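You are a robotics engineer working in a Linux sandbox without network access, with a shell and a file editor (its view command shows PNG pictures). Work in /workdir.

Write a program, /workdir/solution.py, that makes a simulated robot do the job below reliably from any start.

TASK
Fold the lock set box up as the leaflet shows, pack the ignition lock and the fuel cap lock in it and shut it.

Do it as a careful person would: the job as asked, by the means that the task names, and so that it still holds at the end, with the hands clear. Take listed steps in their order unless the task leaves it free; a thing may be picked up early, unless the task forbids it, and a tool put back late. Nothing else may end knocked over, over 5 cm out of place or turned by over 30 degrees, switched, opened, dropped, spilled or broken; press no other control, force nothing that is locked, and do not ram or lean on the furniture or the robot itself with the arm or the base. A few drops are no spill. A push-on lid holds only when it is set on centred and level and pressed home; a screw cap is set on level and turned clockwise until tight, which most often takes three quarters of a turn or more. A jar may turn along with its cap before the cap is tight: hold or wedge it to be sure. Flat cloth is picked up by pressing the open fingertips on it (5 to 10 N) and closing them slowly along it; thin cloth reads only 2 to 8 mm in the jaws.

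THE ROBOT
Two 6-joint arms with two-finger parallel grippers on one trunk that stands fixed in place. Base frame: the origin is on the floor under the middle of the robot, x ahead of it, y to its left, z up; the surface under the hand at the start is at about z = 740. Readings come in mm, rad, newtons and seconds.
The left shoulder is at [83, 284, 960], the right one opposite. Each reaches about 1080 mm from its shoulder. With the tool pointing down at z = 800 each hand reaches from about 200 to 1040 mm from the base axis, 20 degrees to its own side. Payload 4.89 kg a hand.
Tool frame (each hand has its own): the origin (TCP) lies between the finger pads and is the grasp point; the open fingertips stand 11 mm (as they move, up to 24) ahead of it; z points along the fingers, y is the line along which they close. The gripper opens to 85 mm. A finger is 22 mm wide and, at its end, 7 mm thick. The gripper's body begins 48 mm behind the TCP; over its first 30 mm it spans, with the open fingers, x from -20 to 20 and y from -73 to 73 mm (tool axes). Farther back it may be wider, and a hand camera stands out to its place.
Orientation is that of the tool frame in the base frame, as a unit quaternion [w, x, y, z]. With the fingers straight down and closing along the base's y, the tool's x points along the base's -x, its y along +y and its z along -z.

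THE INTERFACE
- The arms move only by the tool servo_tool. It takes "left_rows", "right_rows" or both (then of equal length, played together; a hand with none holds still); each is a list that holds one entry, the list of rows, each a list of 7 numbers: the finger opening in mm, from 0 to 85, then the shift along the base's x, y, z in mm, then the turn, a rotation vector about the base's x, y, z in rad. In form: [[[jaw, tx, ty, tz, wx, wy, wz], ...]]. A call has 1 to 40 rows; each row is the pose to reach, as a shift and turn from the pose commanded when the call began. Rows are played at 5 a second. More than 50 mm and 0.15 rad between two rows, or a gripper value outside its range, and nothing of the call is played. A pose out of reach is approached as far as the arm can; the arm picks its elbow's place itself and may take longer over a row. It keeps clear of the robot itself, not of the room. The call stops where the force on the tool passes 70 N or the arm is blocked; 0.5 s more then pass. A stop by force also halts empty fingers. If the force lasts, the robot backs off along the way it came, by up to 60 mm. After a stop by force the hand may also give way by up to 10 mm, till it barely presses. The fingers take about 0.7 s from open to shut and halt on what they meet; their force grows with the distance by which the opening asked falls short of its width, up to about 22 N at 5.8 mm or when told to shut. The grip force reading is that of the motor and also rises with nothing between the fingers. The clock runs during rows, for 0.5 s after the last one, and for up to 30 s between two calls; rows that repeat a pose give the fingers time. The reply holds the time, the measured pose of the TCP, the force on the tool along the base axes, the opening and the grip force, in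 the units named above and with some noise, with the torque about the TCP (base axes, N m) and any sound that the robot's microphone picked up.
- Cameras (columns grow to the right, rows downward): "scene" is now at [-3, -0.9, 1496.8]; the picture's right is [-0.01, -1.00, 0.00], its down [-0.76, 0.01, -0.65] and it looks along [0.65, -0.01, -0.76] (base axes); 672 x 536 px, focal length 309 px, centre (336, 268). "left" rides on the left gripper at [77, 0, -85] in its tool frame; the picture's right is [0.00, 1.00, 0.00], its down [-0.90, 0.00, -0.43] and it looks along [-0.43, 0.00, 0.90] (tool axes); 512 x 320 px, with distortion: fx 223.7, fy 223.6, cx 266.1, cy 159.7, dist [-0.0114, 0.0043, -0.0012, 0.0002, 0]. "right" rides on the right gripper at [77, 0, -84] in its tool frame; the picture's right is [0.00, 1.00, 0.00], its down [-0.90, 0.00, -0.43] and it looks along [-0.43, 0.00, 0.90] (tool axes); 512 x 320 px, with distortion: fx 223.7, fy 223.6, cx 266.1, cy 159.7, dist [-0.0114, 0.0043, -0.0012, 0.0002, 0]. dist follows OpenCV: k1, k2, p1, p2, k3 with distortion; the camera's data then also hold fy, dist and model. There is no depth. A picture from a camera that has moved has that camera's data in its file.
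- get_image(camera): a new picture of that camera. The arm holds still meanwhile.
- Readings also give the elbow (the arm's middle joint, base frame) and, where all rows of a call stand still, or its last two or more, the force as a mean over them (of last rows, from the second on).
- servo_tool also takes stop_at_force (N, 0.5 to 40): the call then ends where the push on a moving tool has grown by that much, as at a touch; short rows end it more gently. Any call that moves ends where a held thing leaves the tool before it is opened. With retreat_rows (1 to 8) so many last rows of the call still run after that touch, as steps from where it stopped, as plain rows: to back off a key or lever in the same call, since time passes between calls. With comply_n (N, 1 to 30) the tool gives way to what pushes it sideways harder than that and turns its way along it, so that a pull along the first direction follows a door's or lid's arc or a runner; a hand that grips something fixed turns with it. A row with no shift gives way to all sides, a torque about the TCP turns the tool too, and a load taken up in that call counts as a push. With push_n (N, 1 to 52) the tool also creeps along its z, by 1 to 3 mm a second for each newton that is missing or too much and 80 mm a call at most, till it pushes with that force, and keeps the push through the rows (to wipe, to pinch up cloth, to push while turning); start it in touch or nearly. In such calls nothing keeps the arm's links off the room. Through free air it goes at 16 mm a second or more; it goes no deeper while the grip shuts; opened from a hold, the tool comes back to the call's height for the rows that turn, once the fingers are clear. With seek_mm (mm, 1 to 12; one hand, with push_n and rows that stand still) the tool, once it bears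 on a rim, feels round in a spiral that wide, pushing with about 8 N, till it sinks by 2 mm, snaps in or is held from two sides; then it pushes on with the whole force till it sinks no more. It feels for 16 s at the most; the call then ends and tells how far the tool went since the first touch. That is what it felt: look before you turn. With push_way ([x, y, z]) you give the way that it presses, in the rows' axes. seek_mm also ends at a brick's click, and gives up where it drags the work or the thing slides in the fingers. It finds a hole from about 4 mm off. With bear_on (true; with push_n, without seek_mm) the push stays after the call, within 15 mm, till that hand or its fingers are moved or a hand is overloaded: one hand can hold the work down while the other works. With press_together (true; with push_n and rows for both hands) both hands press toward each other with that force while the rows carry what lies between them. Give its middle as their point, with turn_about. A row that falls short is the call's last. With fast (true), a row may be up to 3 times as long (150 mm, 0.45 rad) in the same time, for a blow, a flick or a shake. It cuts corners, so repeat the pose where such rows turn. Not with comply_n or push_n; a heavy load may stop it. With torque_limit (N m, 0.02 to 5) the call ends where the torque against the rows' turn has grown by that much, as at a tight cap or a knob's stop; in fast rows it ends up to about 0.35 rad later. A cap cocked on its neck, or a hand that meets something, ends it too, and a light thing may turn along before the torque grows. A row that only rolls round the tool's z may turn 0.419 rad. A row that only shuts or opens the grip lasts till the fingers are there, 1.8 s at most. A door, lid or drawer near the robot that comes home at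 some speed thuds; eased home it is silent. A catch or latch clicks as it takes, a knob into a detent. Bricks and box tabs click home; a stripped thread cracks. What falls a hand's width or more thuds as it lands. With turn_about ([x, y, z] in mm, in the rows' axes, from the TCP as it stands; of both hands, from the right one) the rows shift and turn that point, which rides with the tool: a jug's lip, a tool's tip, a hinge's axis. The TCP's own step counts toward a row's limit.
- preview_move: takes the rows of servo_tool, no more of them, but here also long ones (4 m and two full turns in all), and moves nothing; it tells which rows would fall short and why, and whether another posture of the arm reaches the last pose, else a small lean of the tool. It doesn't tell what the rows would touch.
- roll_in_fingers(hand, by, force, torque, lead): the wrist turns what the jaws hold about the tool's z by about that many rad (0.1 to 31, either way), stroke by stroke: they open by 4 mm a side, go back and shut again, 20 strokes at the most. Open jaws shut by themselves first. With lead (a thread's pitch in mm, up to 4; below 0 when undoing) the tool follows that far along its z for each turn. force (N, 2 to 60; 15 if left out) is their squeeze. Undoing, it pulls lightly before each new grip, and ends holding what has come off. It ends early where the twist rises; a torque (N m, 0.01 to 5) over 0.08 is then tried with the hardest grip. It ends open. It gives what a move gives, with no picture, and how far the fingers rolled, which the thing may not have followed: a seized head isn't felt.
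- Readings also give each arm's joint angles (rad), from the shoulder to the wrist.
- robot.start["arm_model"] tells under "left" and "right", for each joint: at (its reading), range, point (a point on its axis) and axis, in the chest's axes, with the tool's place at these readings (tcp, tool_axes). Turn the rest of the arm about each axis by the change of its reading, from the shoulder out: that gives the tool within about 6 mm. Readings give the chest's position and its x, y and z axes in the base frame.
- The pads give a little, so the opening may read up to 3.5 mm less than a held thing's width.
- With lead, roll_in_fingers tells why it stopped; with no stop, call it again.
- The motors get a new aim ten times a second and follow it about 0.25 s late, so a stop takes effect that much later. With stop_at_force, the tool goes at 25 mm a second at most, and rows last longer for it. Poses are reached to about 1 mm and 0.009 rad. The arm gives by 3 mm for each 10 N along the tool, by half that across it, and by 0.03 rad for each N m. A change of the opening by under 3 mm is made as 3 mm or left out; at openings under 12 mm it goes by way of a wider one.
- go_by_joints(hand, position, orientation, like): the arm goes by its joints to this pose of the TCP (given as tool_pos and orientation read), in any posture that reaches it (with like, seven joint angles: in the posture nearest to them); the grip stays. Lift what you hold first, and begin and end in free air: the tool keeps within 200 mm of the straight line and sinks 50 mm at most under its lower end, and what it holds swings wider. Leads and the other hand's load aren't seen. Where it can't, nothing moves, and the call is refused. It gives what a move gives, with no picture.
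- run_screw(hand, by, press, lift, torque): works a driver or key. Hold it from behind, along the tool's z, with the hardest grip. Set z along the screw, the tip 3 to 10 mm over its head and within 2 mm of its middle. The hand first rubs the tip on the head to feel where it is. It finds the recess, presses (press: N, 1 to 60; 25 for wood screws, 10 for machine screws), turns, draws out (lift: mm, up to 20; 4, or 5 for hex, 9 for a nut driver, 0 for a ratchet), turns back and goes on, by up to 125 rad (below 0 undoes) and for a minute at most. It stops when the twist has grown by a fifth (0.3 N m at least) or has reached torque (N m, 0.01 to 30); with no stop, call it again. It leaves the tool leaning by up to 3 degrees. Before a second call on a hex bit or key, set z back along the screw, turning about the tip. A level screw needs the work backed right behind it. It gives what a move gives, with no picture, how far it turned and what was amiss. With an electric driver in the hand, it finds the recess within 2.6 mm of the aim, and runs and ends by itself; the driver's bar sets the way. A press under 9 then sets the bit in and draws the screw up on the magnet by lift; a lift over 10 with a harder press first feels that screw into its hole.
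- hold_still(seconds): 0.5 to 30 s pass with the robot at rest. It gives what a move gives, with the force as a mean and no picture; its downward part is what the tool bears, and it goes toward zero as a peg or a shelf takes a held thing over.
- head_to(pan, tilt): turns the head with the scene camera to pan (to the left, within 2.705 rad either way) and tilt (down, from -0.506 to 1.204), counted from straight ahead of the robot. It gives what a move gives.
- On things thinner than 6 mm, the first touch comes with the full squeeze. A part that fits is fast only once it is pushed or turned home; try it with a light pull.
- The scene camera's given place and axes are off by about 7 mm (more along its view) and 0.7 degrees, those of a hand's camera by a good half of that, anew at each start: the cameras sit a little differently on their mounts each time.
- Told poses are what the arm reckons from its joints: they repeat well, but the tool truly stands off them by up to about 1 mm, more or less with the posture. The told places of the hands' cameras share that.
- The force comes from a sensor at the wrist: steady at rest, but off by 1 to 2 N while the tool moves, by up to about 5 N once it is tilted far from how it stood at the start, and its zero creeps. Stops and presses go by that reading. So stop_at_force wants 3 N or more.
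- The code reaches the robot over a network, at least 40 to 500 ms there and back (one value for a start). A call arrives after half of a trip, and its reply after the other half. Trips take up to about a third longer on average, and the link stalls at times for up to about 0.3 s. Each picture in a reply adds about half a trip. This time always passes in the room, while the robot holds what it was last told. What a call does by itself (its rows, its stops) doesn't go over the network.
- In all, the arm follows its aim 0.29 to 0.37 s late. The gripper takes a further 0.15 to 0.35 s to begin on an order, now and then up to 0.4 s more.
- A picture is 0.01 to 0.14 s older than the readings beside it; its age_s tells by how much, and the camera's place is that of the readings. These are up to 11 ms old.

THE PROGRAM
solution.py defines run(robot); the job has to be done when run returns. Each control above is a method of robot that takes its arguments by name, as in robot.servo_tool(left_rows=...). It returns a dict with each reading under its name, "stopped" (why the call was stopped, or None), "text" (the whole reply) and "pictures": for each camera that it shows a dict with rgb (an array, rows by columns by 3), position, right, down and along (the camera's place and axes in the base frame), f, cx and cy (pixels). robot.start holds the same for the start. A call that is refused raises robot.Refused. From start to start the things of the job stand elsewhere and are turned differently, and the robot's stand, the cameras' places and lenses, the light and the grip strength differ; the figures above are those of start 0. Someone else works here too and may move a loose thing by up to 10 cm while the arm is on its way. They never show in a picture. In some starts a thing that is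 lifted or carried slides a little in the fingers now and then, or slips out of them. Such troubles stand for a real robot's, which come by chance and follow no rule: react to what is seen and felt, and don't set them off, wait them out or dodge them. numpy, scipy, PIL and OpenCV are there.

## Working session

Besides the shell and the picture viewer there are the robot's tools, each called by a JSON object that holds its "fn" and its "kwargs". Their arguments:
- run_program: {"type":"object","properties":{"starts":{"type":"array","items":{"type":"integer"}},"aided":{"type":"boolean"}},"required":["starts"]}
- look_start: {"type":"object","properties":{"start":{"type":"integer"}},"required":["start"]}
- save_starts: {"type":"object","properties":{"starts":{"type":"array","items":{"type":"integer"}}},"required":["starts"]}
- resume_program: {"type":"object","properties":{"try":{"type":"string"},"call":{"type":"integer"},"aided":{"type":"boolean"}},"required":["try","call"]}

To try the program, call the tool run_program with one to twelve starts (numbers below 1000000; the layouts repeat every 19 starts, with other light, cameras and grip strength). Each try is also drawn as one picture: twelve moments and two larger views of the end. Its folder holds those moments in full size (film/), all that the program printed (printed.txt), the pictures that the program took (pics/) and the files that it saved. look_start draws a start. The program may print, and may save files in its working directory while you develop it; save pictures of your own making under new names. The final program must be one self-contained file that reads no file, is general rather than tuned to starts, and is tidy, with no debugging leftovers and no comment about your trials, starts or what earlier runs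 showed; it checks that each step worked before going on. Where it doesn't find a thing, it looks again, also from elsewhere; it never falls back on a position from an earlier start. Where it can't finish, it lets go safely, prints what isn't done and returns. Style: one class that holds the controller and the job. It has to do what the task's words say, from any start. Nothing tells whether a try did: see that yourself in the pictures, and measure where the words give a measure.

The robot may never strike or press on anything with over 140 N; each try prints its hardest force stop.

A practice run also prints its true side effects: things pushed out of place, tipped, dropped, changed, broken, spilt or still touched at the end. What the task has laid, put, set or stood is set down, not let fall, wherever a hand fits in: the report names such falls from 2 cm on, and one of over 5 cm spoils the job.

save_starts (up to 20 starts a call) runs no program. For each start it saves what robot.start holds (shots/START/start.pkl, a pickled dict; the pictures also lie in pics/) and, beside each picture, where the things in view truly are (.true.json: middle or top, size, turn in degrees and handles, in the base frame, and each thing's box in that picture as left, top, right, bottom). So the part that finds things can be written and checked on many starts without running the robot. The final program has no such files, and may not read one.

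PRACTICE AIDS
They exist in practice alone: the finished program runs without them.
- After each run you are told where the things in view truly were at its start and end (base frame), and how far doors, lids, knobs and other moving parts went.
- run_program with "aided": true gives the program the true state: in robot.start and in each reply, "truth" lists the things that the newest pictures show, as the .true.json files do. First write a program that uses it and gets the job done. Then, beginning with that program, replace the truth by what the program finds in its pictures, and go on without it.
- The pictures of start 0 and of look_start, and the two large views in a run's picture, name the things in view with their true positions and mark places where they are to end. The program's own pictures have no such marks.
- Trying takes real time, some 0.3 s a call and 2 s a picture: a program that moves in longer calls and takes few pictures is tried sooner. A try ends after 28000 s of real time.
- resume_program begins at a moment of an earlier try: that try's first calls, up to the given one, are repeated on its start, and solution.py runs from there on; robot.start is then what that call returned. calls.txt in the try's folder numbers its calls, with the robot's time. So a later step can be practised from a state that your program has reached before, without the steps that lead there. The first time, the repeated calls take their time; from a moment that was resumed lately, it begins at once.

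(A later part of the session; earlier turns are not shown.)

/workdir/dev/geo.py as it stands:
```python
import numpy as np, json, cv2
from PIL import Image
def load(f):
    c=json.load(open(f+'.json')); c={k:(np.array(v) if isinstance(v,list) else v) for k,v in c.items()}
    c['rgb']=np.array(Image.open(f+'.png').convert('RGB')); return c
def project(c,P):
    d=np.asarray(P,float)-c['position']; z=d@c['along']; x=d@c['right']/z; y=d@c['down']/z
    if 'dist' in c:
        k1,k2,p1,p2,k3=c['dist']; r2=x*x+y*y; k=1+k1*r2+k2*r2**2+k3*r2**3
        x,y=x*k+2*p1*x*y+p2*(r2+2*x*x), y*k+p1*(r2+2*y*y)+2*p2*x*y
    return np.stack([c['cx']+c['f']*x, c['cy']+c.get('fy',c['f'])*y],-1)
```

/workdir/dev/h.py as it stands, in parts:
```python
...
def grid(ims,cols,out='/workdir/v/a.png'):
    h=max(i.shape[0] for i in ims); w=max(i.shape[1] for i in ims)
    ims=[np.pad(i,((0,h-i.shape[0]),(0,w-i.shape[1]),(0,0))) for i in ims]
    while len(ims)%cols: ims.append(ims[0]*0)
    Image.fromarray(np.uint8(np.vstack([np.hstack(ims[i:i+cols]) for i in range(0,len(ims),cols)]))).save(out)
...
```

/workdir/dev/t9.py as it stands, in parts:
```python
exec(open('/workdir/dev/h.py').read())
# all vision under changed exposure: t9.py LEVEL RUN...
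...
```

{"fn": "run_program", "kwargs": {"starts": [734372,440615,178399,643427,962743,565968,351916,414048,522165,192366,217638,92225]}}

```text
start 734372: the program ran to its end; ended at 715 s after 317 calls; force stops 0; side effects: none; picture: runs/061_start734372/film.png
truly, at the start (base frame, mm): lock set box middle [649.0, 43.0, 741.0], turned 104.0 degrees; ignition lock middle [607.0, -321.0, 757.0], turned 24.0 degrees; lock set box inside top [647.0, 43.0, 743.0], turned 104.0 degrees; fuel cap lock middle [855.0, 232.0, 756.0], turned -100.0 degrees; lock set box left back ear middle [588.0, -92.0, 741.0], turned to 0.0 degrees (shut 90.0, open 0.0); lock set box left lid wing middle [497.0, -104.0, 741.0], turned to 0.0 degrees (shut 90.0, open 0.0); lock set box left side middle [678.0, -69.0, 741.0], turned to -0.0 degrees (shut 90.0, open 0.0); lock set box right side middle [620.0, 155.0, 741.0], turned to 0.0 degrees (shut 90.0, open 0.0); lock set box right front ear middle [712.0, 179.0, 741.0], turned to 0.0 degrees (shut 90.0, open 0.0); lock set box right back ear middle [530.0, 132.0, 741.0], turned to 0.0 degrees (shut 90.0, open 0.0); lock set box left front ear middle [770.0, -45.0, 741.0], turned to -0.0 degrees (shut 90.0, open 0.0); lock set box back wall middle [559.0, 20.0, 741.0], turned to 0.0 degrees (shut 90.0, open 0.0); lock set box lid middle [473.0, -2.0, 741.0], turned to -0.0 degrees (shut 90.0, open 0.0); lock set box front wall middle [739.0, 66.0, 741.0], turned to -0.0 degrees (shut 90.0, open 0.0); lock set box right lid wing middle [444.0, 99.0, 741.0], turned to 0.0 degrees (shut 90.0, open 0.0); lock set box wall top middle [766.0, 73.0, 741.0], turned to 0.0 degrees (shut 90.0, open 0.0)
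truly, at the end (base frame, mm): 
truly, parts that move: lock set box left back ear turns from 90 (shut) to 0 (open) degrees: 0 at the start, -13 to 147 on the way, 89.4 at the end; lock set box left lid wing turns from 90 (shut) to 0 (open) degrees: 0 at the start, 0 to 159 on the way, 94.9 at the end; lock set box left side turns from 90 (shut) to 0 (open) degrees: -0 at the start, -0 to 140.8 on the way, 89.4 at the end; lock set box right side turns from 90 (shut) to 0 (open) degrees: 0 at the start, 0 to 142 on the way, 89.5 at the end; lock set box right front ear turns from 90 (shut) to 0 (open) degrees: 0 at the start, -16.5 to 144.1 on the way, 89.6 at the end; lock set box right back ear turns from 90 (shut) to 0 (open) degrees: 0 at the start, -16.5 to 143 on the way, 89.4 at the end; lock set box left front ear turns from 90 (shut) to 0 (open) degrees: -0 at the start, -13 to 147.6 on the way, 89.6 at the end; lock set box back wall turns from 90 (shut) to 0 (open) degrees: 0 at the start, -1.3 to 90.5 on the way, 87.5 at the end
The ignition lock has slipped out of the fingers and has to be picked up again.
The box is folded, both locks are in it and its lid is shut.

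start 440615: the program ran to its end; ended at 664 s after 276 calls; force stops 0; side effects: none; picture: runs/061_start440615/film.png
truly, at the start (base frame, mm): lock set box middle [702.0, 7.0, 741.0], turned 27.0 degrees; ignition lock middle [724.0, -412.0, 757.0], turned 21.0 degrees; lock set box inside top [701.0, 8.0, 743.0], turned 27.0 degrees; fuel cap lock middle [916.0, 189.0, 756.0], turned -107.0 degrees; lock set box lid flap middle [582.0, 242.0, 741.0], turned to 0.0 degrees (shut 90.0, open 0.0); lock set box lid middle [620.0, 168.0, 741.0], turned to -0.0 degrees (shut 90.0, open 0.0); lock set box left lid wing middle [525.0, 123.0, 741.0], turned to 0.0 degrees (shut 90.0, open 0.0); lock set box right lid wing middle [712.0, 218.0, 741.0], turned to 0.0 degrees (shut 90.0, open 0.0); lock set box back wall middle [660.0, 90.0, 741.0], turned to -0.0 degrees (shut 90.0, open 0.0); lock set box left back ear middle [557.0, 37.0, 741.0], turned to 0.0 degrees (shut 90.0, open 0.0); lock set box right back ear middle [763.0, 142.0, 741.0], turned to 0.0 degrees (shut 90.0, open 0.0); lock set box left front ear middle [642.0, -131.0, 741.0], turned to -0.0 degrees (shut 90.0, open 0.0); lock set box left side middle [599.0, -46.0, 741.0], turned to 0.0 degrees (shut 90.0, open 0.0); lock set box right side middle [805.0, 59.0, 741.0], turned to 0.0 degrees (shut 90.0, open 0.0); lock set box inner wall middle [769.0, -125.0, 741.0], turned to -0.0 degrees (shut 90.0, open 0.0); lock set box wall top middle [757.0, -101.0, 741.0], turned to -0.0 degrees (shut 90.0, open 0.0)
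truly, at the end (base frame, mm): lock set box middle [715.0, -87.0, 741.0], turned 0.0 degrees; ignition lock middle [684.0, -85.0, 760.0], turned 49.0 degrees; lock set box inside top [715.0, -85.0, 743.0], turned 0.0 degrees; fuel cap lock middle [758.0, -86.0, 759.0], turned -108.0 degrees
truly, parts that move: lock set box lid flap turns from 90 (shut) to 0 (open) degrees: 0 at the start, 0 to 108.6 on the way, 87.8 at the end; lock set box lid turns from 90 (shut) to 0 (open) degrees: -0 at the start, -0.3 to 92.3 on the way, 92.3 at the end; lock set box left lid wing turns from 90 (shut) to 0 (open) degrees: 0 at the start, 0 to 162 on the way, 96.7 at the end; lock set box right lid wing turns from 90 (shut) to 0 (open) degrees: 0 at the start, 0 to 160.1 on the way, 95.5 at the end; lock set box back wall turns from 90 (shut) to 0 (open) degrees: -0 at the start, -1.1 to 90.5 on the way, 89.7 at the end; lock set box left back ear turns from 90 (shut) to 0 (open) degrees: 0 at the start, -16.6 to 145.8 on the way, 89.6 at the end; lock set box right back ear turns from 90 (shut) to 0 (open) degrees: 0 at the start, -14.7 to 147.4 on the way, 89.6 at the end; lock set box left front ear turns from 90 (shut) to 0 (open) degrees: -0 at the start, -16.6 to 142.8 on the way, 89.6 at the end
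The box is folded, both locks are in it and its lid is shut.

start 178399: the program ran to its end; ended at 672 s after 277 calls; force stops 0; side effects: none; picture: runs/061_start178399/film.png
truly, at the start (base frame, mm): lock set box middle [775.0, 15.0, 741.0], turned -146.0 degrees; ignition lock middle [678.0, -375.0, 757.0], turned -91.0 degrees; lock set box inside top [776.0, 13.0, 743.0], turned -146.0 degrees; fuel cap lock middle [919.0, 251.0, 756.0], turned 143.0 degrees; lock set box inner wall middle [692.0, 137.0, 741.0], turned to 0.0 degrees (shut 90.0, open 0.0); lock set box wall top middle [707.0, 115.0, 741.0], turned to -0.0 degrees (shut 90.0, open 0.0); lock set box front wall middle [722.0, 92.0, 741.0], turned to -0.0 degrees (shut 90.0, open 0.0); lock set box right front ear middle [626.0, 29.0, 741.0], turned to -0.0 degrees (shut 90.0, open 0.0); lock set box left front ear middle [817.0, 158.0, 741.0], turned to -0.0 degrees (shut 90.0, open 0.0); lock set box right back ear middle [731.0, -127.0, 741.0], turned to 0.0 degrees (shut 90.0, open 0.0); lock set box right lid wing middle [790.0, -197.0, 741.0], turned to 0.0 degrees (shut 90.0, open 0.0); lock set box right side middle [679.0, -50.0, 741.0], turned to 0.0 degrees (shut 90.0, open 0.0); lock set box left side middle [871.0, 79.0, 741.0], turned to 0.0 degrees (shut 90.0, open 0.0); lock set box back wall middle [827.0, -63.0, 741.0], turned to -0.0 degrees (shut 90.0, open 0.0); lock set box lid middle [876.0, -136.0, 741.0], turned to -0.0 degrees (shut 90.0, open 0.0); lock set box lid flap middle [922.0, -205.0, 741.0], turned to 0.0 degrees (shut 90.0, open 0.0)
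truly, at the end (base frame, mm): 
truly, parts that move: lock set box inner wall turns from 90 (shut) to 0 (open) degrees: 0 at the start, -0.1 to 122.4 on the way, 88.6 at the end; lock set box wall top turns from 90 (shut) to 0 (open) degrees: -0 at the start, -0 to 92.2 on the way, 90.5 at the end; lock set box front wall turns from 90 (shut) to 0 (open) degrees: -0 at the start, -0 to 90.7 on the way, 89.4 at the end; lock set box right front ear turns from 90 (shut) to 0 (open) degrees: -0 at the start, -17.9 to 146 on the way, 89.6 at the end; lock set box left front ear turns from 90 (shut) to 0 (open) degrees: -0 at the start, -14.3 to 144.4 on the way, 89.6 at the end; lock set box right back ear turns from 90 (shut) to 0 (open) degrees: 0 at the start, -17.9 to 146.5 on the way, 89.4 at the end; lock set box right lid wing turns from 90 (shut) to 0 (open) degrees: 0 at the start, 0 to 158.5 on the way, 94.5 at the end; lock set box right side turns from 90 (shut) to 0 (open) degrees: 0 at the start, 0 to 142.5 on the way, 89.5 at the end
The box is folded, both locks are in it and its lid is shut.

start 643427: the program ran to its end; ended at 705 s after 325 calls; force stops 1, the hardest at 78 N; side effects: none; picture: runs/061_start643427/film.png
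truly, at the start (base frame, mm): lock set box middle [788.0, 115.0, 741.0], turned 159.0 degrees; ignition lock middle [897.0, -140.0, 757.0], turned 26.0 degrees; lock set box inside top [787.0, 114.0, 743.0], turned 159.0 degrees; fuel cap lock middle [658.0, 448.0, 756.0], turned 36.0 degrees; lock set box right lid wing middle [623.0, -18.0, 741.0], turned to 0.0 degrees (shut 90.0, open 0.0); lock set box right front ear middle [715.0, 246.0, 741.0], turned to -0.0 degrees (shut 90.0, open 0.0); lock set box lid flap middle [691.0, -131.0, 741.0], turned to 0.0 degrees (shut 90.0, open 0.0); lock set box lid middle [722.0, -54.0, 741.0], turned to -0.0 degrees (shut 90.0, open 0.0); lock set box right back ear middle [646.0, 71.0, 741.0], turned to 0.0 degrees (shut 90.0, open 0.0); lock set box back wall middle [754.0, 28.0, 741.0], turned to -0.0 degrees (shut 90.0, open 0.0); lock set box right side middle [680.0, 157.0, 741.0], turned to 0.0 degrees (shut 90.0, open 0.0); lock set box inner wall middle [842.0, 253.0, 741.0], turned to 0.0 degrees (shut 90.0, open 0.0); lock set box wall top middle [832.0, 228.0, 741.0], turned to -0.0 degrees (shut 90.0, open 0.0); lock set box left lid wing middle [818.0, -95.0, 741.0], turned to 0.0 degrees (shut 90.0, open 0.0); lock set box front wall middle [822.0, 202.0, 741.0], turned to -0.0 degrees (shut 90.0, open 0.0)
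truly, at the end (base frame, mm): lock set box middle [713.0, 69.0, 741.0], turned 180.0 degrees
truly, parts that move: lock set box right lid wing turns from 90 (shut) to 0 (open) degrees: 0 at the start, 0 to 160.6 on the way, 95.6 at the end; lock set box right front ear turns from 90 (shut) to 0 (open) degrees: -0 at the start, -15 to 146.4 on the way, 89.6 at the end; lock set box lid flap turns from 90 (shut) to 0 (open) degrees: 0 at the start, 0 to 107.1 on the way, 92.2 at the end; lock set box lid turns from 90 (shut) to 0 (open) degrees: -0 at the start, -0.2 to 83.7 on the way, 83.4 at the end; lock set box right back ear turns from 90 (shut) to 0 (open) degrees: 0 at the start, -14.9 to 147.2 on the way, 89.4 at the end; lock set box back wall turns from 90 (shut) to 0 (open) degrees: -0 at the start, -1 to 90.5 on the way, 86.5 at the end; lock set box right side turns from 90 (shut) to 0 (open) degrees: 0 at the start, 0 to 141.7 on the way, 90.2 at the end; lock set box inner wall turns from 90 (shut) to 0 (open) degrees: 0 at the start, -0.1 to 123.6 on the way, 89.4 at the end
The fuel cap lock has slipped out of the fingers and has to be picked up again.
The fuel cap lock has slipped out of the fingers and has to be picked up again.
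Stopped because a move was stopped: stopped in row 6 (left hand): the force on the tool passed its limit at 78 N (the readings are from after the stop); the commanded pose is now the measured one. Not done: shutting the lid.

start 962743: the program ran to its end; ended at 705 s after 298 calls; force stops 0; side effects: none; picture: runs/061_start962743/film.png
truly, at the start (base frame, mm): lock set box middle [788.0, -20.0, 741.0], turned 134.0 degrees; ignition lock middle [646.0, -370.0, 757.0], turned -46.0 degrees; lock set box inside top [787.0, -21.0, 743.0], turned 134.0 degrees; fuel cap lock middle [718.0, 238.0, 756.0], turned -120.0 degrees; lock set box lid flap middle [599.0, -205.0, 741.0], turned to 0.0 degrees (shut 90.0, open 0.0); lock set box left lid wing middle [731.0, -224.0, 741.0], turned to 0.0 degrees (shut 90.0, open 0.0); lock set box lid middle [659.0, -147.0, 741.0], turned to -0.0 degrees (shut 90.0, open 0.0); lock set box right back ear middle [641.0, -2.0, 741.0], turned to 0.0 degrees (shut 90.0, open 0.0); lock set box right side middle [707.0, 63.0, 741.0], turned to 0.0 degrees (shut 90.0, open 0.0); lock set box right lid wing middle [583.0, -74.0, 741.0], turned to 0.0 degrees (shut 90.0, open 0.0); lock set box right front ear middle [775.0, 129.0, 741.0], turned to -0.0 degrees (shut 90.0, open 0.0); lock set box back wall middle [722.0, -85.0, 741.0], turned to -0.0 degrees (shut 90.0, open 0.0); lock set box left back ear middle [803.0, -167.0, 741.0], turned to 0.0 degrees (shut 90.0, open 0.0)
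truly, at the end (base frame, mm): 
truly, parts that move: lock set box lid flap turns from 90 (shut) to 0 (open) degrees: 0 at the start, 0 to 107.9 on the way, 86.7 at the end; lock set box left lid wing turns from 90 (shut) to 0 (open) degrees: 0 at the start, 0 to 158.7 on the way, 94.7 at the end; lock set box lid turns from 90 (shut) to 0 (open) degrees: -0 at the start, -0.2 to 93.1 on the way, 93.1 at the end; lock set box right back ear turns from 90 (shut) to 0 (open) degrees: 0 at the start, -15.6 to 143.5 on the way, 89.5 at the end; lock set box right side turns from 90 (shut) to 0 (open) degrees: 0 at the start, 0 to 141.8 on the way, 90.3 at the end; lock set box right lid wing turns from 90 (shut) to 0 (open) degrees: 0 at the start, 0 to 160 on the way, 95.5 at the end; lock set box right front ear turns from 90 (shut) to 0 (open) degrees: -0 at the start, -15.7 to 143.6 on the way, 89.6 at the end; lock set box back wall turns from 90 (shut) to 0 (open) degrees: -0 at the start, -1 to 90.5 on the way, 88.3 at the end
The box is folded, both locks are in it and its lid is shut.

start 565968: the program ran to its end; ended at 720 s after 323 calls; force stops 0; side effects: none; picture: runs/061_start565968/film.png
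truly, at the start (base frame, mm): lock set box middle [725.0, -208.0, 741.0], turned 15.0 degrees; ignition lock middle [570.0, -396.0, 757.0], turned -73.0 degrees; lock set box inside top [724.0, -206.0, 743.0], turned 15.0 degrees; fuel cap lock middle [746.0, 198.0, 756.0], turned -143.0 degrees; lock set box lid flap middle [656.0, 48.0, 741.0], turned to 0.0 degrees (shut 90.0, open 0.0); lock set box left lid wing middle [575.0, -57.0, 741.0], turned to 0.0 degrees (shut 90.0, open 0.0); lock set box lid middle [677.0, -33.0, 741.0], turned to -0.0 degrees (shut 90.0, open 0.0); lock set box left front ear middle [638.0, -329.0, 741.0], turned to -0.0 degrees (shut 90.0, open 0.0); lock set box left back ear middle [589.0, -148.0, 741.0], turned to 0.0 degrees (shut 90.0, open 0.0); lock set box left side middle [613.0, -238.0, 741.0], turned to 0.0 degrees (shut 90.0, open 0.0); lock set box back wall middle [700.0, -118.0, 741.0], turned to -0.0 degrees (shut 90.0, open 0.0); lock set box right lid wing middle [778.0, -2.0, 741.0], turned to 0.0 degrees (shut 90.0, open 0.0); lock set box inner wall middle [763.0, -350.0, 741.0], turned to 0.0 degrees (shut 90.0, open 0.0); lock set box wall top middle [756.0, -324.0, 741.0], turned to -0.0 degrees (shut 90.0, open 0.0); lock set box front wall middle [749.0, -298.0, 741.0], turned to -0.0 degrees (shut 90.0, open 0.0); lock set box right back ear middle [812.0, -88.0, 741.0], turned to 0.0 degrees (shut 90.0, open 0.0)
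truly, at the end (base frame, mm): lock set box middle [614.0, -68.0, 741.0], turned 0.0 degrees; ignition lock middle [584.0, -66.0, 760.0], turned 49.0 degrees; lock set box inside top [614.0, -66.0, 743.0], turned 0.0 degrees; fuel cap lock middle [662.0, -65.0, 759.0], turned -143.0 degrees
truly, parts that move: lock set box lid flap turns from 90 (shut) to 0 (open) degrees: 0 at the start, 0 to 108.8 on the way, 88.5 at the end; lock set box left lid wing turns from 90 (shut) to 0 (open) degrees: 0 at the start, 0 to 158.9 on the way, 94.8 at the end; lock set box lid turns from 90 (shut) to 0 (open) degrees: -0 at the start, -0.2 to 91.6 on the way, 91.6 at the end; lock set box left front ear turns from 90 (shut) to 0 (open) degrees: -0 at the start, -20.6 to 143.6 on the way, 89.6 at the end; lock set box left back ear turns from 90 (shut) to 0 (open) degrees: 0 at the start, -20.6 to 145.3 on the way, 89.5 at the end; lock set box left side turns from 90 (shut) to 0 (open) degrees: 0 at the start, 0 to 143.5 on the way, 89.3 at the end; lock set box back wall turns from 90 (shut) to 0 (open) degrees: -0 at the start, -1.1 to 90.5 on the way, 89.4 at the end; lock set box right lid wing turns from 90 (shut) to 0 (open) degrees: 0 at the start, 0 to 159.9 on the way, 95.4 at the end
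The ignition lock has slipped out of the fingers and has to be picked up again.
The box is folded, both locks are in it and its lid is shut.

start 351916: the program ran to its end; ended at 657 s after 282 calls; force stops 0; side effects: none; picture: runs/061_start351916/film.png
truly, at the start (base frame, mm): lock set box middle [728.0, -39.0, 741.0], turned -137.0 degrees; ignition lock middle [964.0, -363.0, 757.0], turned -179.0 degrees; lock set box inside top [730.0, -40.0, 743.0], turned -137.0 degrees; fuel cap lock middle [812.0, 322.0, 756.0], turned -117.0 degrees
truly, at the end (base frame, mm): lock set box middle [710.0, 69.0, 741.0], turned -180.0 degrees
truly, parts that move: lock set box right lid wing turns from 90 (shut) to 0 (open) degrees: 0 at the start, 0 to 157.8 on the way, 94.1 at the end; lock set box left side turns from 90 (shut) to 0 (open) degrees: 0 at the start, 0 to 141.5 on the way, 89.3 at the end; lock set box left front ear turns from 90 (shut) to 0 (open) degrees: -0 at the start, -14.6 to 144.4 on the way, 89.6 at the end; lock set box right back ear turns from 90 (shut) to 0 (open) degrees: 0 at the start, -14.1 to 147.2 on the way, 89.6 at the end; lock set box lid turns from 90 (shut) to 0 (open) degrees: -0 at the start, -0.3 to 91.6 on the way, 91.6 at the end; lock set box front wall turns from 90 (shut) to 0 (open) degrees: -0 at the start, -0 to 90.6 on the way, 89.4 at the end; lock set box back wall turns from 90 (shut) to 0 (open) degrees: -0 at the start, -1 to 90.5 on the way, 89.8 at the end; lock set box wall top turns from 90 (shut) to 0 (open) degrees: -0 at the start, -0 to 90.9 on the way, 89.3 at the end
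The box is folded, both locks are in it and its lid is shut.

start 414048: the program ran to its end; ended at 641 s after 267 calls; force stops 0; side effects: none; picture: runs/061_start414048/film.png
truly, at the start (base frame, mm): lock set box middle [642.0, 36.0, 741.0], turned -38.0 degrees; ignition lock middle [626.0, -381.0, 757.0], turned 118.0 degrees; lock set box inside top [643.0, 37.0, 743.0], turned -38.0 degrees; fuel cap lock middle [712.0, 395.0, 756.0], turned 177.0 degrees; lock set box inner wall middle [550.0, -80.0, 741.0], turned to 0.0 degrees (shut 90.0, open 0.0); lock set box wall top middle [567.0, -59.0, 741.0], turned to -0.0 degrees (shut 90.0, open 0.0); lock set box front wall middle [584.0, -37.0, 741.0], turned to -0.0 degrees (shut 90.0, open 0.0); lock set box right front ear middle [674.0, -110.0, 741.0], turned to -0.0 degrees (shut 90.0, open 0.0); lock set box left lid wing middle [674.0, 245.0, 741.0], turned to 0.0 degrees (shut 90.0, open 0.0); lock set box left back ear middle [609.0, 180.0, 741.0], turned to 0.0 degrees (shut 90.0, open 0.0); lock set box left front ear middle [493.0, 33.0, 741.0], turned to -0.0 degrees (shut 90.0, open 0.0); lock set box lid middle [755.0, 178.0, 741.0], turned to -0.0 degrees (shut 90.0, open 0.0); lock set box lid flap middle [807.0, 243.0, 741.0], turned to 0.0 degrees (shut 90.0, open 0.0); lock set box right side middle [733.0, -36.0, 741.0], turned to 0.0 degrees (shut 90.0, open 0.0); lock set box back wall middle [700.0, 109.0, 741.0], turned to -0.0 degrees (shut 90.0, open 0.0); lock set box left side middle [551.0, 108.0, 741.0], turned to 0.0 degrees (shut 90.0, open 0.0)
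truly, at the end (base frame, mm): lock set box middle [615.0, -69.0, 741.0], turned 0.0 degrees; ignition lock middle [585.0, -63.0, 760.0], turned -131.0 degrees; lock set box inside top [615.0, -67.0, 743.0], turned 0.0 degrees; fuel cap lock middle [662.0, -67.0, 759.0], turned 177.0 degrees
truly, parts that move: lock set box inner wall turns from 90 (shut) to 0 (open) degrees: 0 at the start, -0.1 to 122 on the way, 90.4 at the end; lock set box wall top turns from 90 (shut) to 0 (open) degrees: -0 at the start, -0 to 90.5 on the way, 88.8 at the end; lock set box front wall turns from 90 (shut) to 0 (open) degrees: -0 at the start, -0 to 90.7 on the way, 89.4 at the end; lock set box right front ear turns from 90 (shut) to 0 (open) degrees: -0 at the start, -14.8 to 146.2 on the way, 89.6 at the end; lock set box left lid wing turns from 90 (shut) to 0 (open) degrees: 0 at the start, 0 to 159 on the way, 94.8 at the end; lock set box left back ear turns from 90 (shut) to 0 (open) degrees: 0 at the start, -18.5 to 144.7 on the way, 89.5 at the end; lock set box left front ear turns from 90 (shut) to 0 (open) degrees: -0 at the start, -18.6 to 142.7 on the way, 89.6 at the end; lock set box lid turns from 90 (shut) to 0 (open) degrees: -0 at the start, -0.2 to 92.6 on the way, 92.6 at the end
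The box is folded, both locks are in it and its lid is shut.

start 522165: the program ran to its end; ended at 663 s after 284 calls; force stops 0; side effects: none; picture: runs/061_start522165/film.png
truly, at the start (base frame, mm): lock set box middle [797.0, 0.0, 741.0], turned -20.0 degrees; ignition lock middle [836.0, -291.0, 757.0], turned -60.0 degrees; lock set box inside top [798.0, 1.0, 743.0], turned -20.0 degrees; fuel cap lock middle [777.0, 355.0, 756.0], turned -130.0 degrees; lock set box inner wall middle [746.0, -139.0, 741.0], turned to -0.0 degrees (shut 90.0, open 0.0); lock set box left lid wing middle [763.0, 209.0, 741.0], turned to 0.0 degrees (shut 90.0, open 0.0); lock set box wall top middle [756.0, -114.0, 741.0], turned to -0.0 degrees (shut 90.0, open 0.0); lock set box left back ear middle [721.0, 127.0, 741.0], turned to 0.0 degrees (shut 90.0, open 0.0); lock set box front wall middle [765.0, -88.0, 741.0], turned to -0.0 degrees (shut 90.0, open 0.0); lock set box left front ear middle [656.0, -49.0, 741.0], turned to -0.0 degrees (shut 90.0, open 0.0); lock set box lid flap middle [889.0, 248.0, 741.0], turned to 0.0 degrees (shut 90.0, open 0.0); lock set box lid middle [860.0, 170.0, 741.0], turned to -0.0 degrees (shut 90.0, open 0.0); lock set box right front ear middle [873.0, -130.0, 741.0], turned to -0.0 degrees (shut 90.0, open 0.0); lock set box left side middle [689.0, 40.0, 741.0], turned to 0.0 degrees (shut 90.0, open 0.0); lock set box back wall middle [830.0, 87.0, 741.0], turned to -0.0 degrees (shut 90.0, open 0.0); lock set box right side middle [906.0, -41.0, 741.0], turned to 0.0 degrees (shut 90.0, open 0.0)
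truly, at the end (base frame, mm): lock set box middle [713.0, -31.0, 741.0], turned 0.0 degrees; ignition lock middle [685.0, -25.0, 760.0], turned 49.0 degrees; lock set box inside top [713.0, -29.0, 743.0], turned 0.0 degrees; fuel cap lock middle [759.0, -27.0, 759.0], turned -129.0 degrees
truly, parts that move: lock set box inner wall turns from 90 (shut) to 0 (open) degrees: -0 at the start, -0.1 to 122.9 on the way, 90.4 at the end; lock set box left lid wing turns from 90 (shut) to 0 (open) degrees: 0 at the start, 0 to 160.3 on the way, 95.3 at the end; lock set box wall top turns from 90 (shut) to 0 (open) degrees: -0 at the start, -0 to 90.5 on the way, 88.8 at the end; lock set box left back ear turns from 90 (shut) to 0 (open) degrees: 0 at the start, -19.7 to 144.2 on the way, 89.5 at the end; lock set box front wall turns from 90 (shut) to 0 (open) degrees: -0 at the start, -0 to 90.6 on the way, 89.4 at the end; lock set box left front ear turns from 90 (shut) to 0 (open) degrees: -0 at the start, -19.8 to 144.5 on the way, 89.6 at the end; lock set box lid flap turns from 90 (shut) to 0 (open) degrees: 0 at the start, 0 to 108.4 on the way, 86.6 at the end; lock set box lid turns from 90 (shut) to 0 (open) degrees: -0 at the start, -0.1 to 93.2 on the way, 93.2 at the end
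The box is folded, both locks are in it and its lid is shut.

start 192366: the program ran to its end; ended at 791 s after 339 calls; force stops 0; side effects: none; picture: runs/061_start192366/film.png
truly, at the start (base frame, mm): lock set box middle [705.0, -117.0, 741.0], turned 148.0 degrees; ignition lock middle [736.0, -414.0, 757.0], turned -36.0 degrees; lock set box inside top [704.0, -119.0, 743.0], turned 148.0 degrees; fuel cap lock middle [779.0, 209.0, 756.0], turned 71.0 degrees; lock set box lid flap middle [566.0, -343.0, 741.0], turned to 0.0 degrees (shut 90.0, open 0.0); lock set box lid middle [610.0, -272.0, 741.0], turned to -0.0 degrees (shut 90.0, open 0.0); lock set box right lid wing middle [519.0, -220.0, 741.0], turned to 0.0 degrees (shut 90.0, open 0.0); lock set box left lid wing middle [698.0, -329.0, 741.0], turned to 0.0 degrees (shut 90.0, open 0.0); lock set box right front ear middle [656.0, 24.0, 741.0], turned to -0.0 degrees (shut 90.0, open 0.0); lock set box back wall middle [656.0, -197.0, 741.0], turned to -0.0 degrees (shut 90.0, open 0.0); lock set box right side middle [606.0, -57.0, 741.0], turned to 0.0 degrees (shut 90.0, open 0.0); lock set box right back ear middle [558.0, -136.0, 741.0], turned to 0.0 degrees (shut 90.0, open 0.0); lock set box left back ear middle [755.0, -257.0, 741.0], turned to 0.0 degrees (shut 90.0, open 0.0); lock set box wall top middle [768.0, -15.0, 741.0], turned to -0.0 degrees (shut 90.0, open 0.0); lock set box inner wall middle [782.0, 8.0, 741.0], turned to -0.0 degrees (shut 90.0, open 0.0); lock set box front wall middle [753.0, -38.0, 741.0], turned to -0.0 degrees (shut 90.0, open 0.0)
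truly, at the end (base frame, mm): lock set box middle [711.0, 24.0, 741.0], turned 179.0 degrees
truly, parts that move: lock set box lid flap turns from 90 (shut) to 0 (open) degrees: 0 at the start, 0 to 109.4 on the way, 87.7 at the end; lock set box lid turns from 90 (shut) to 0 (open) degrees: -0 at the start, -0.2 to 92.3 on the way, 92.3 at the end; lock set box right lid wing turns from 90 (shut) to 0 (open) degrees: 0 at the start, 0 to 158.8 on the way, 94.7 at the end; lock set box left lid wing turns from 90 (shut) to 0 (open) degrees: 0 at the start, 0 to 159.5 on the way, 95.2 at the end; lock set box right front ear turns from 90 (shut) to 0 (open) degrees: -0 at the start, -18.9 to 148.4 on the way, 89.6 at the end; lock set box back wall turns from 90 (shut) to 0 (open) degrees: -0 at the start, -0.9 to 90.5 on the way, 89.1 at the end; lock set box right side turns from 90 (shut) to 0 (open) degrees: 0 at the start, 0 to 142.9 on the way, 89.6 at the end; lock set box right back ear turns from 90 (shut) to 0 (open) degrees: 0 at the start, -18.9 to 146.1 on the way, 89.5 at the end
The box is folded, both locks are in it and its lid is shut.

start 217638: the program ran to its end; ended at 699 s after 300 calls; force stops 0; side effects: none; picture: runs/061_start217638/film.png
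truly, at the start (base frame, mm): lock set box middle [650.0, -9.0, 741.0], turned -35.0 degrees; ignition lock middle [658.0, -343.0, 757.0], turned -42.0 degrees; lock set box inside top [651.0, -7.0, 743.0], turned -35.0 degrees; fuel cap lock middle [565.0, 228.0, 756.0], turned -18.0 degrees; lock set box right front ear middle [691.0, -153.0, 741.0], turned to -0.0 degrees (shut 90.0, open 0.0); lock set box left back ear middle [608.0, 133.0, 741.0], turned to 0.0 degrees (shut 90.0, open 0.0); lock set box inner wall middle [566.0, -130.0, 741.0], turned to 0.0 degrees (shut 90.0, open 0.0); lock set box wall top middle [581.0, -108.0, 741.0], turned to -0.0 degrees (shut 90.0, open 0.0); lock set box left lid wing middle [669.0, 202.0, 741.0], turned to 0.0 degrees (shut 90.0, open 0.0); lock set box left side middle [555.0, 57.0, 741.0], turned to 0.0 degrees (shut 90.0, open 0.0); lock set box front wall middle [597.0, -86.0, 741.0], turned to -0.0 degrees (shut 90.0, open 0.0); lock set box right side middle [745.0, -75.0, 741.0], turned to 0.0 degrees (shut 90.0, open 0.0); lock set box left front ear middle [501.0, -21.0, 741.0], turned to -0.0 degrees (shut 90.0, open 0.0); lock set box back wall middle [703.0, 68.0, 741.0], turned to -0.0 degrees (shut 90.0, open 0.0); lock set box lid middle [753.0, 140.0, 741.0], turned to -0.0 degrees (shut 90.0, open 0.0); lock set box right back ear middle [798.0, 1.0, 741.0], turned to 0.0 degrees (shut 90.0, open 0.0)
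truly, at the end (base frame, mm): lock set box middle [608.0, -50.0, 741.0], turned 0.0 degrees; ignition lock middle [576.0, -49.0, 760.0], turned 49.0 degrees; lock set box inside top [608.0, -48.0, 743.0], turned 0.0 degrees; fuel cap lock middle [655.0, -49.0, 759.0], turned 14.0 degrees
truly, parts that move: lock set box right front ear turns from 90 (shut) to 0 (open) degrees: -0 at the start, -17.6 to 144.5 on the way, 89.6 at the end; lock set box left back ear turns from 90 (shut) to 0 (open) degrees: 0 at the start, -14.3 to 147.8 on the way, 89.4 at the end; lock set box inner wall turns from 90 (shut) to 0 (open) degrees: 0 at the start, -0.1 to 122.9 on the way, 86.7 at the end; lock set box wall top turns from 90 (shut) to 0 (open) degrees: -0 at the start, -0 to 94 on the way, 92.5 at the end; lock set box left lid wing turns from 90 (shut) to 0 (open) degrees: 0 at the start, 0 to 158.7 on the way, 94.6 at the end; lock set box left side turns from 90 (shut) to 0 (open) degrees: 0 at the start, 0 to 141.4 on the way, 90 at the end; lock set box front wall turns from 90 (shut) to 0 (open) degrees: -0 at the start, -0 to 90.6 on the way, 89.4 at the end; lock set box right side turns from 90 (shut) to 0 (open) degrees: 0 at the start, 0 to 142.4 on the way, 89.5 at the end
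The box is folded, both locks are in it and its lid is shut.

start 92225: the program ran to its end; ended at 673 s after 291 calls; force stops 0; side effects: none; picture: runs/061_start92225/film.png
truly, at the start (base frame, mm): lock set box middle [680.0, 32.0, 741.0], turned 157.0 degrees; ignition lock middle [635.0, -294.0, 757.0], turned -173.0 degrees; lock set box inside top [680.0, 30.0, 743.0], turned 157.0 degrees; fuel cap lock middle [589.0, 468.0, 756.0], turned -130.0 degrees; lock set box lid flap middle [575.0, -211.0, 741.0], turned to 0.0 degrees (shut 90.0, open 0.0); lock set box right lid wing middle [511.0, -95.0, 741.0], turned to 0.0 degrees (shut 90.0, open 0.0); lock set box lid middle [608.0, -134.0, 741.0], turned to -0.0 degrees (shut 90.0, open 0.0); lock set box back wall middle [643.0, -54.0, 741.0], turned to -0.0 degrees (shut 90.0, open 0.0); lock set box right back ear middle [538.0, -7.0, 741.0], turned to 0.0 degrees (shut 90.0, open 0.0); lock set box left lid wing middle [704.0, -179.0, 741.0], turned to 0.0 degrees (shut 90.0, open 0.0); lock set box right front ear middle [612.0, 165.0, 741.0], turned to -0.0 degrees (shut 90.0, open 0.0); lock set box left back ear middle [750.0, -99.0, 741.0], turned to 0.0 degrees (shut 90.0, open 0.0); lock set box right side middle [574.0, 78.0, 741.0], turned to 0.0 degrees (shut 90.0, open 0.0); lock set box inner wall middle [739.0, 167.0, 741.0], turned to 0.0 degrees (shut 90.0, open 0.0); lock set box wall top middle [728.0, 143.0, 741.0], turned to -0.0 degrees (shut 90.0, open 0.0); lock set box front wall middle [717.0, 118.0, 741.0], turned to -0.0 degrees (shut 90.0, open 0.0)
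truly, at the end (base frame, mm): 
truly, parts that move: lock set box lid flap turns from 90 (shut) to 0 (open) degrees: 0 at the start, 0 to 110 on the way, 85.8 at the end; lock set box right lid wing turns from 90 (shut) to 0 (open) degrees: 0 at the start, 0 to 159.1 on the way, 94.7 at the end; lock set box lid turns from 90 (shut) to 0 (open) degrees: -0 at the start, -0.2 to 93.9 on the way, 93.9 at the end; lock set box back wall turns from 90 (shut) to 0 (open) degrees: -0 at the start, -1.2 to 90.5 on the way, 87.6 at the end; lock set box right back ear turns from 90 (shut) to 0 (open) degrees: 0 at the start, -16 to 145 on the way, 89.5 at the end; lock set box left lid wing turns from 90 (shut) to 0 (open) degrees: 0 at the start, 0 to 159.8 on the way, 94.8 at the end; lock set box right front ear turns from 90 (shut) to 0 (open) degrees: -0 at the start, -16.1 to 145.7 on the way, 89.6 at the end; lock set box left back ear turns from 90 (shut) to 0 (open) degrees: 0 at the start, -16.7 to 144.1 on the way, 89.4 at the end
The box is folded, both locks are in it and its lid is shut.
```

```bash
cd /workdir; tail -125 runs/061_start643427/calls.txt | awk '{printf "%s %s %s | ", $1,$2,$4}'; echo; cat > /tmp/a.py <<'E'
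exec(open('/workdir/dev/h.py').read())
F=sorted(glob.glob('/workdir/runs/061_start643427/pics/*.png'))[-20:]
ims=[]
for f in F:
    im=np.array(Image.open(f).convert('RGB'))
    if 'scene' in f: im=cv2.resize(im[130:290,208:464],(512,320))
    im=np.ascontiguousarray(im); cv2.putText(im,f.split('/')[-1],(4,16),0,.6,(255,255,0),2); ims.append(im)
grid(ims,4)
E
python3 /tmp/a.py
```

```text
201 466.8 servo_tool | 202 469.9 servo_tool | 203 472.4 servo_tool | 204 475.4 servo_tool | 205 477.4 servo_tool | 206 478.9 servo_tool | 207 481.0 servo_tool | 208 485.6 servo_tool | 209 485.7 get_image | 210 485.9 get_image | 211 487.7 servo_tool | 212 487.8 get_image | 213 487.9 get_image | 214 491.1 servo_tool | 215 492.1 head_to | 216 492.2 get_image | 217 493.5 servo_tool | 218 497.5 servo_tool | 219 497.6 get_image | 220 500.0 servo_tool | 221 500.1 get_image | 222 501.8 servo_tool | 223 504.7 servo_tool | 224 506.6 servo_tool | 225 507.7 hold_still | 226 512.5 servo_tool | 227 516.8 servo_tool | 228 518.1 servo_tool | 229 519.5 servo_tool | 230 520.4 servo_tool | 231 524.1 servo_tool | 232 524.2 get_image | 233 524.4 get_image | 234 527.5 servo_tool | 235 528.6 head_to | 236 528.7 get_image | 237 530.0 servo_tool | 238 532.9 servo_tool | 239 533.0 get_image | 240 535.0 servo_tool | 241 535.1 get_image | 242 536.6 servo_tool | 243 539.5 servo_tool | 244 541.5 servo_tool | 245 542.6 hold_still | 246 545.9 servo_tool | 247 547.0 servo_tool | 248 550.7 servo_tool | 249 550.8 get_image | 250 551.0 get_image | 251 554.1 servo_tool | 252 555.2 head_to | 253 555.3 get_image | 254 556.6 servo_tool | 255 560.1 servo_tool | 256 560.2 get_image | 257 562.3 servo_tool | 258 562.4 get_image | 259 563.6 servo_tool | 260 566.5 servo_tool | 261 568.7 servo_tool | 262 569.8 hold_still | 263 571.7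 servo_tool | 264 572.9 servo_tool | 265 576.6 servo_tool | 266 576.7 get_image | 267 576.9 get_image | 268 580.0 servo_tool | 269 581.1 head_to | 270 581.2 get_image | 271 582.5 servo_tool | 272 586.2 servo_tool | 273 586.3 get_image | 274 589.0 servo_tool | 275 589.0 get_image | 276 590.5 servo_tool | 277 593.4 servo_tool | 278 595.1 servo_tool | 279 596.2 hold_still | 280 599.0 servo_tool | 281 602.9 servo_tool | 282 604.2 servo_tool | 283 605.5 servo_tool | 284 606.4 servo_tool | 285 610.1 servo_tool | 286 610.2 get_image | 287 610.4 get_image | 288 613.1 servo_tool | 289 615.0 servo_tool | 290 617.5 servo_tool | 291 618.8 servo_tool | 292 622.6 servo_tool | 293 626.2 hold_still | 294 628.5 servo_tool | 295 630.0 servo_tool | 296 631.1 servo_tool | 297 635.8 servo_tool | 298 637.1 servo_tool | 299 642.8 servo_tool | 300 646.7 servo_tool | 301 650.9 servo_tool | 302 653.2 servo_tool | 303 658.6 servo_tool | 304 660.5 servo_tool | 305 664.2 servo_tool | 306 667.8 servo_tool | 307 668.9 servo_tool | 308 670.0 servo_tool | 309 671.1 servo_tool | 310 672.1 servo_tool | 311 673.0 servo_tool | 312 674.1 servo_tool | 313 676.3 servo_tool | 314 681.9 hold_still | 315 683.9 servo_tool | 316 685.2 servo_tool | 317 689.6 servo_tool | 318 693.5 servo_tool | 319 693.6 get_image | 320 694.8 servo_tool | 321 697.3 servo_tool | 322 697.4 get_image | 323 700.0 servo_tool | 324 701.8 servo_tool | 325 705.0 servo_tool | 
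```

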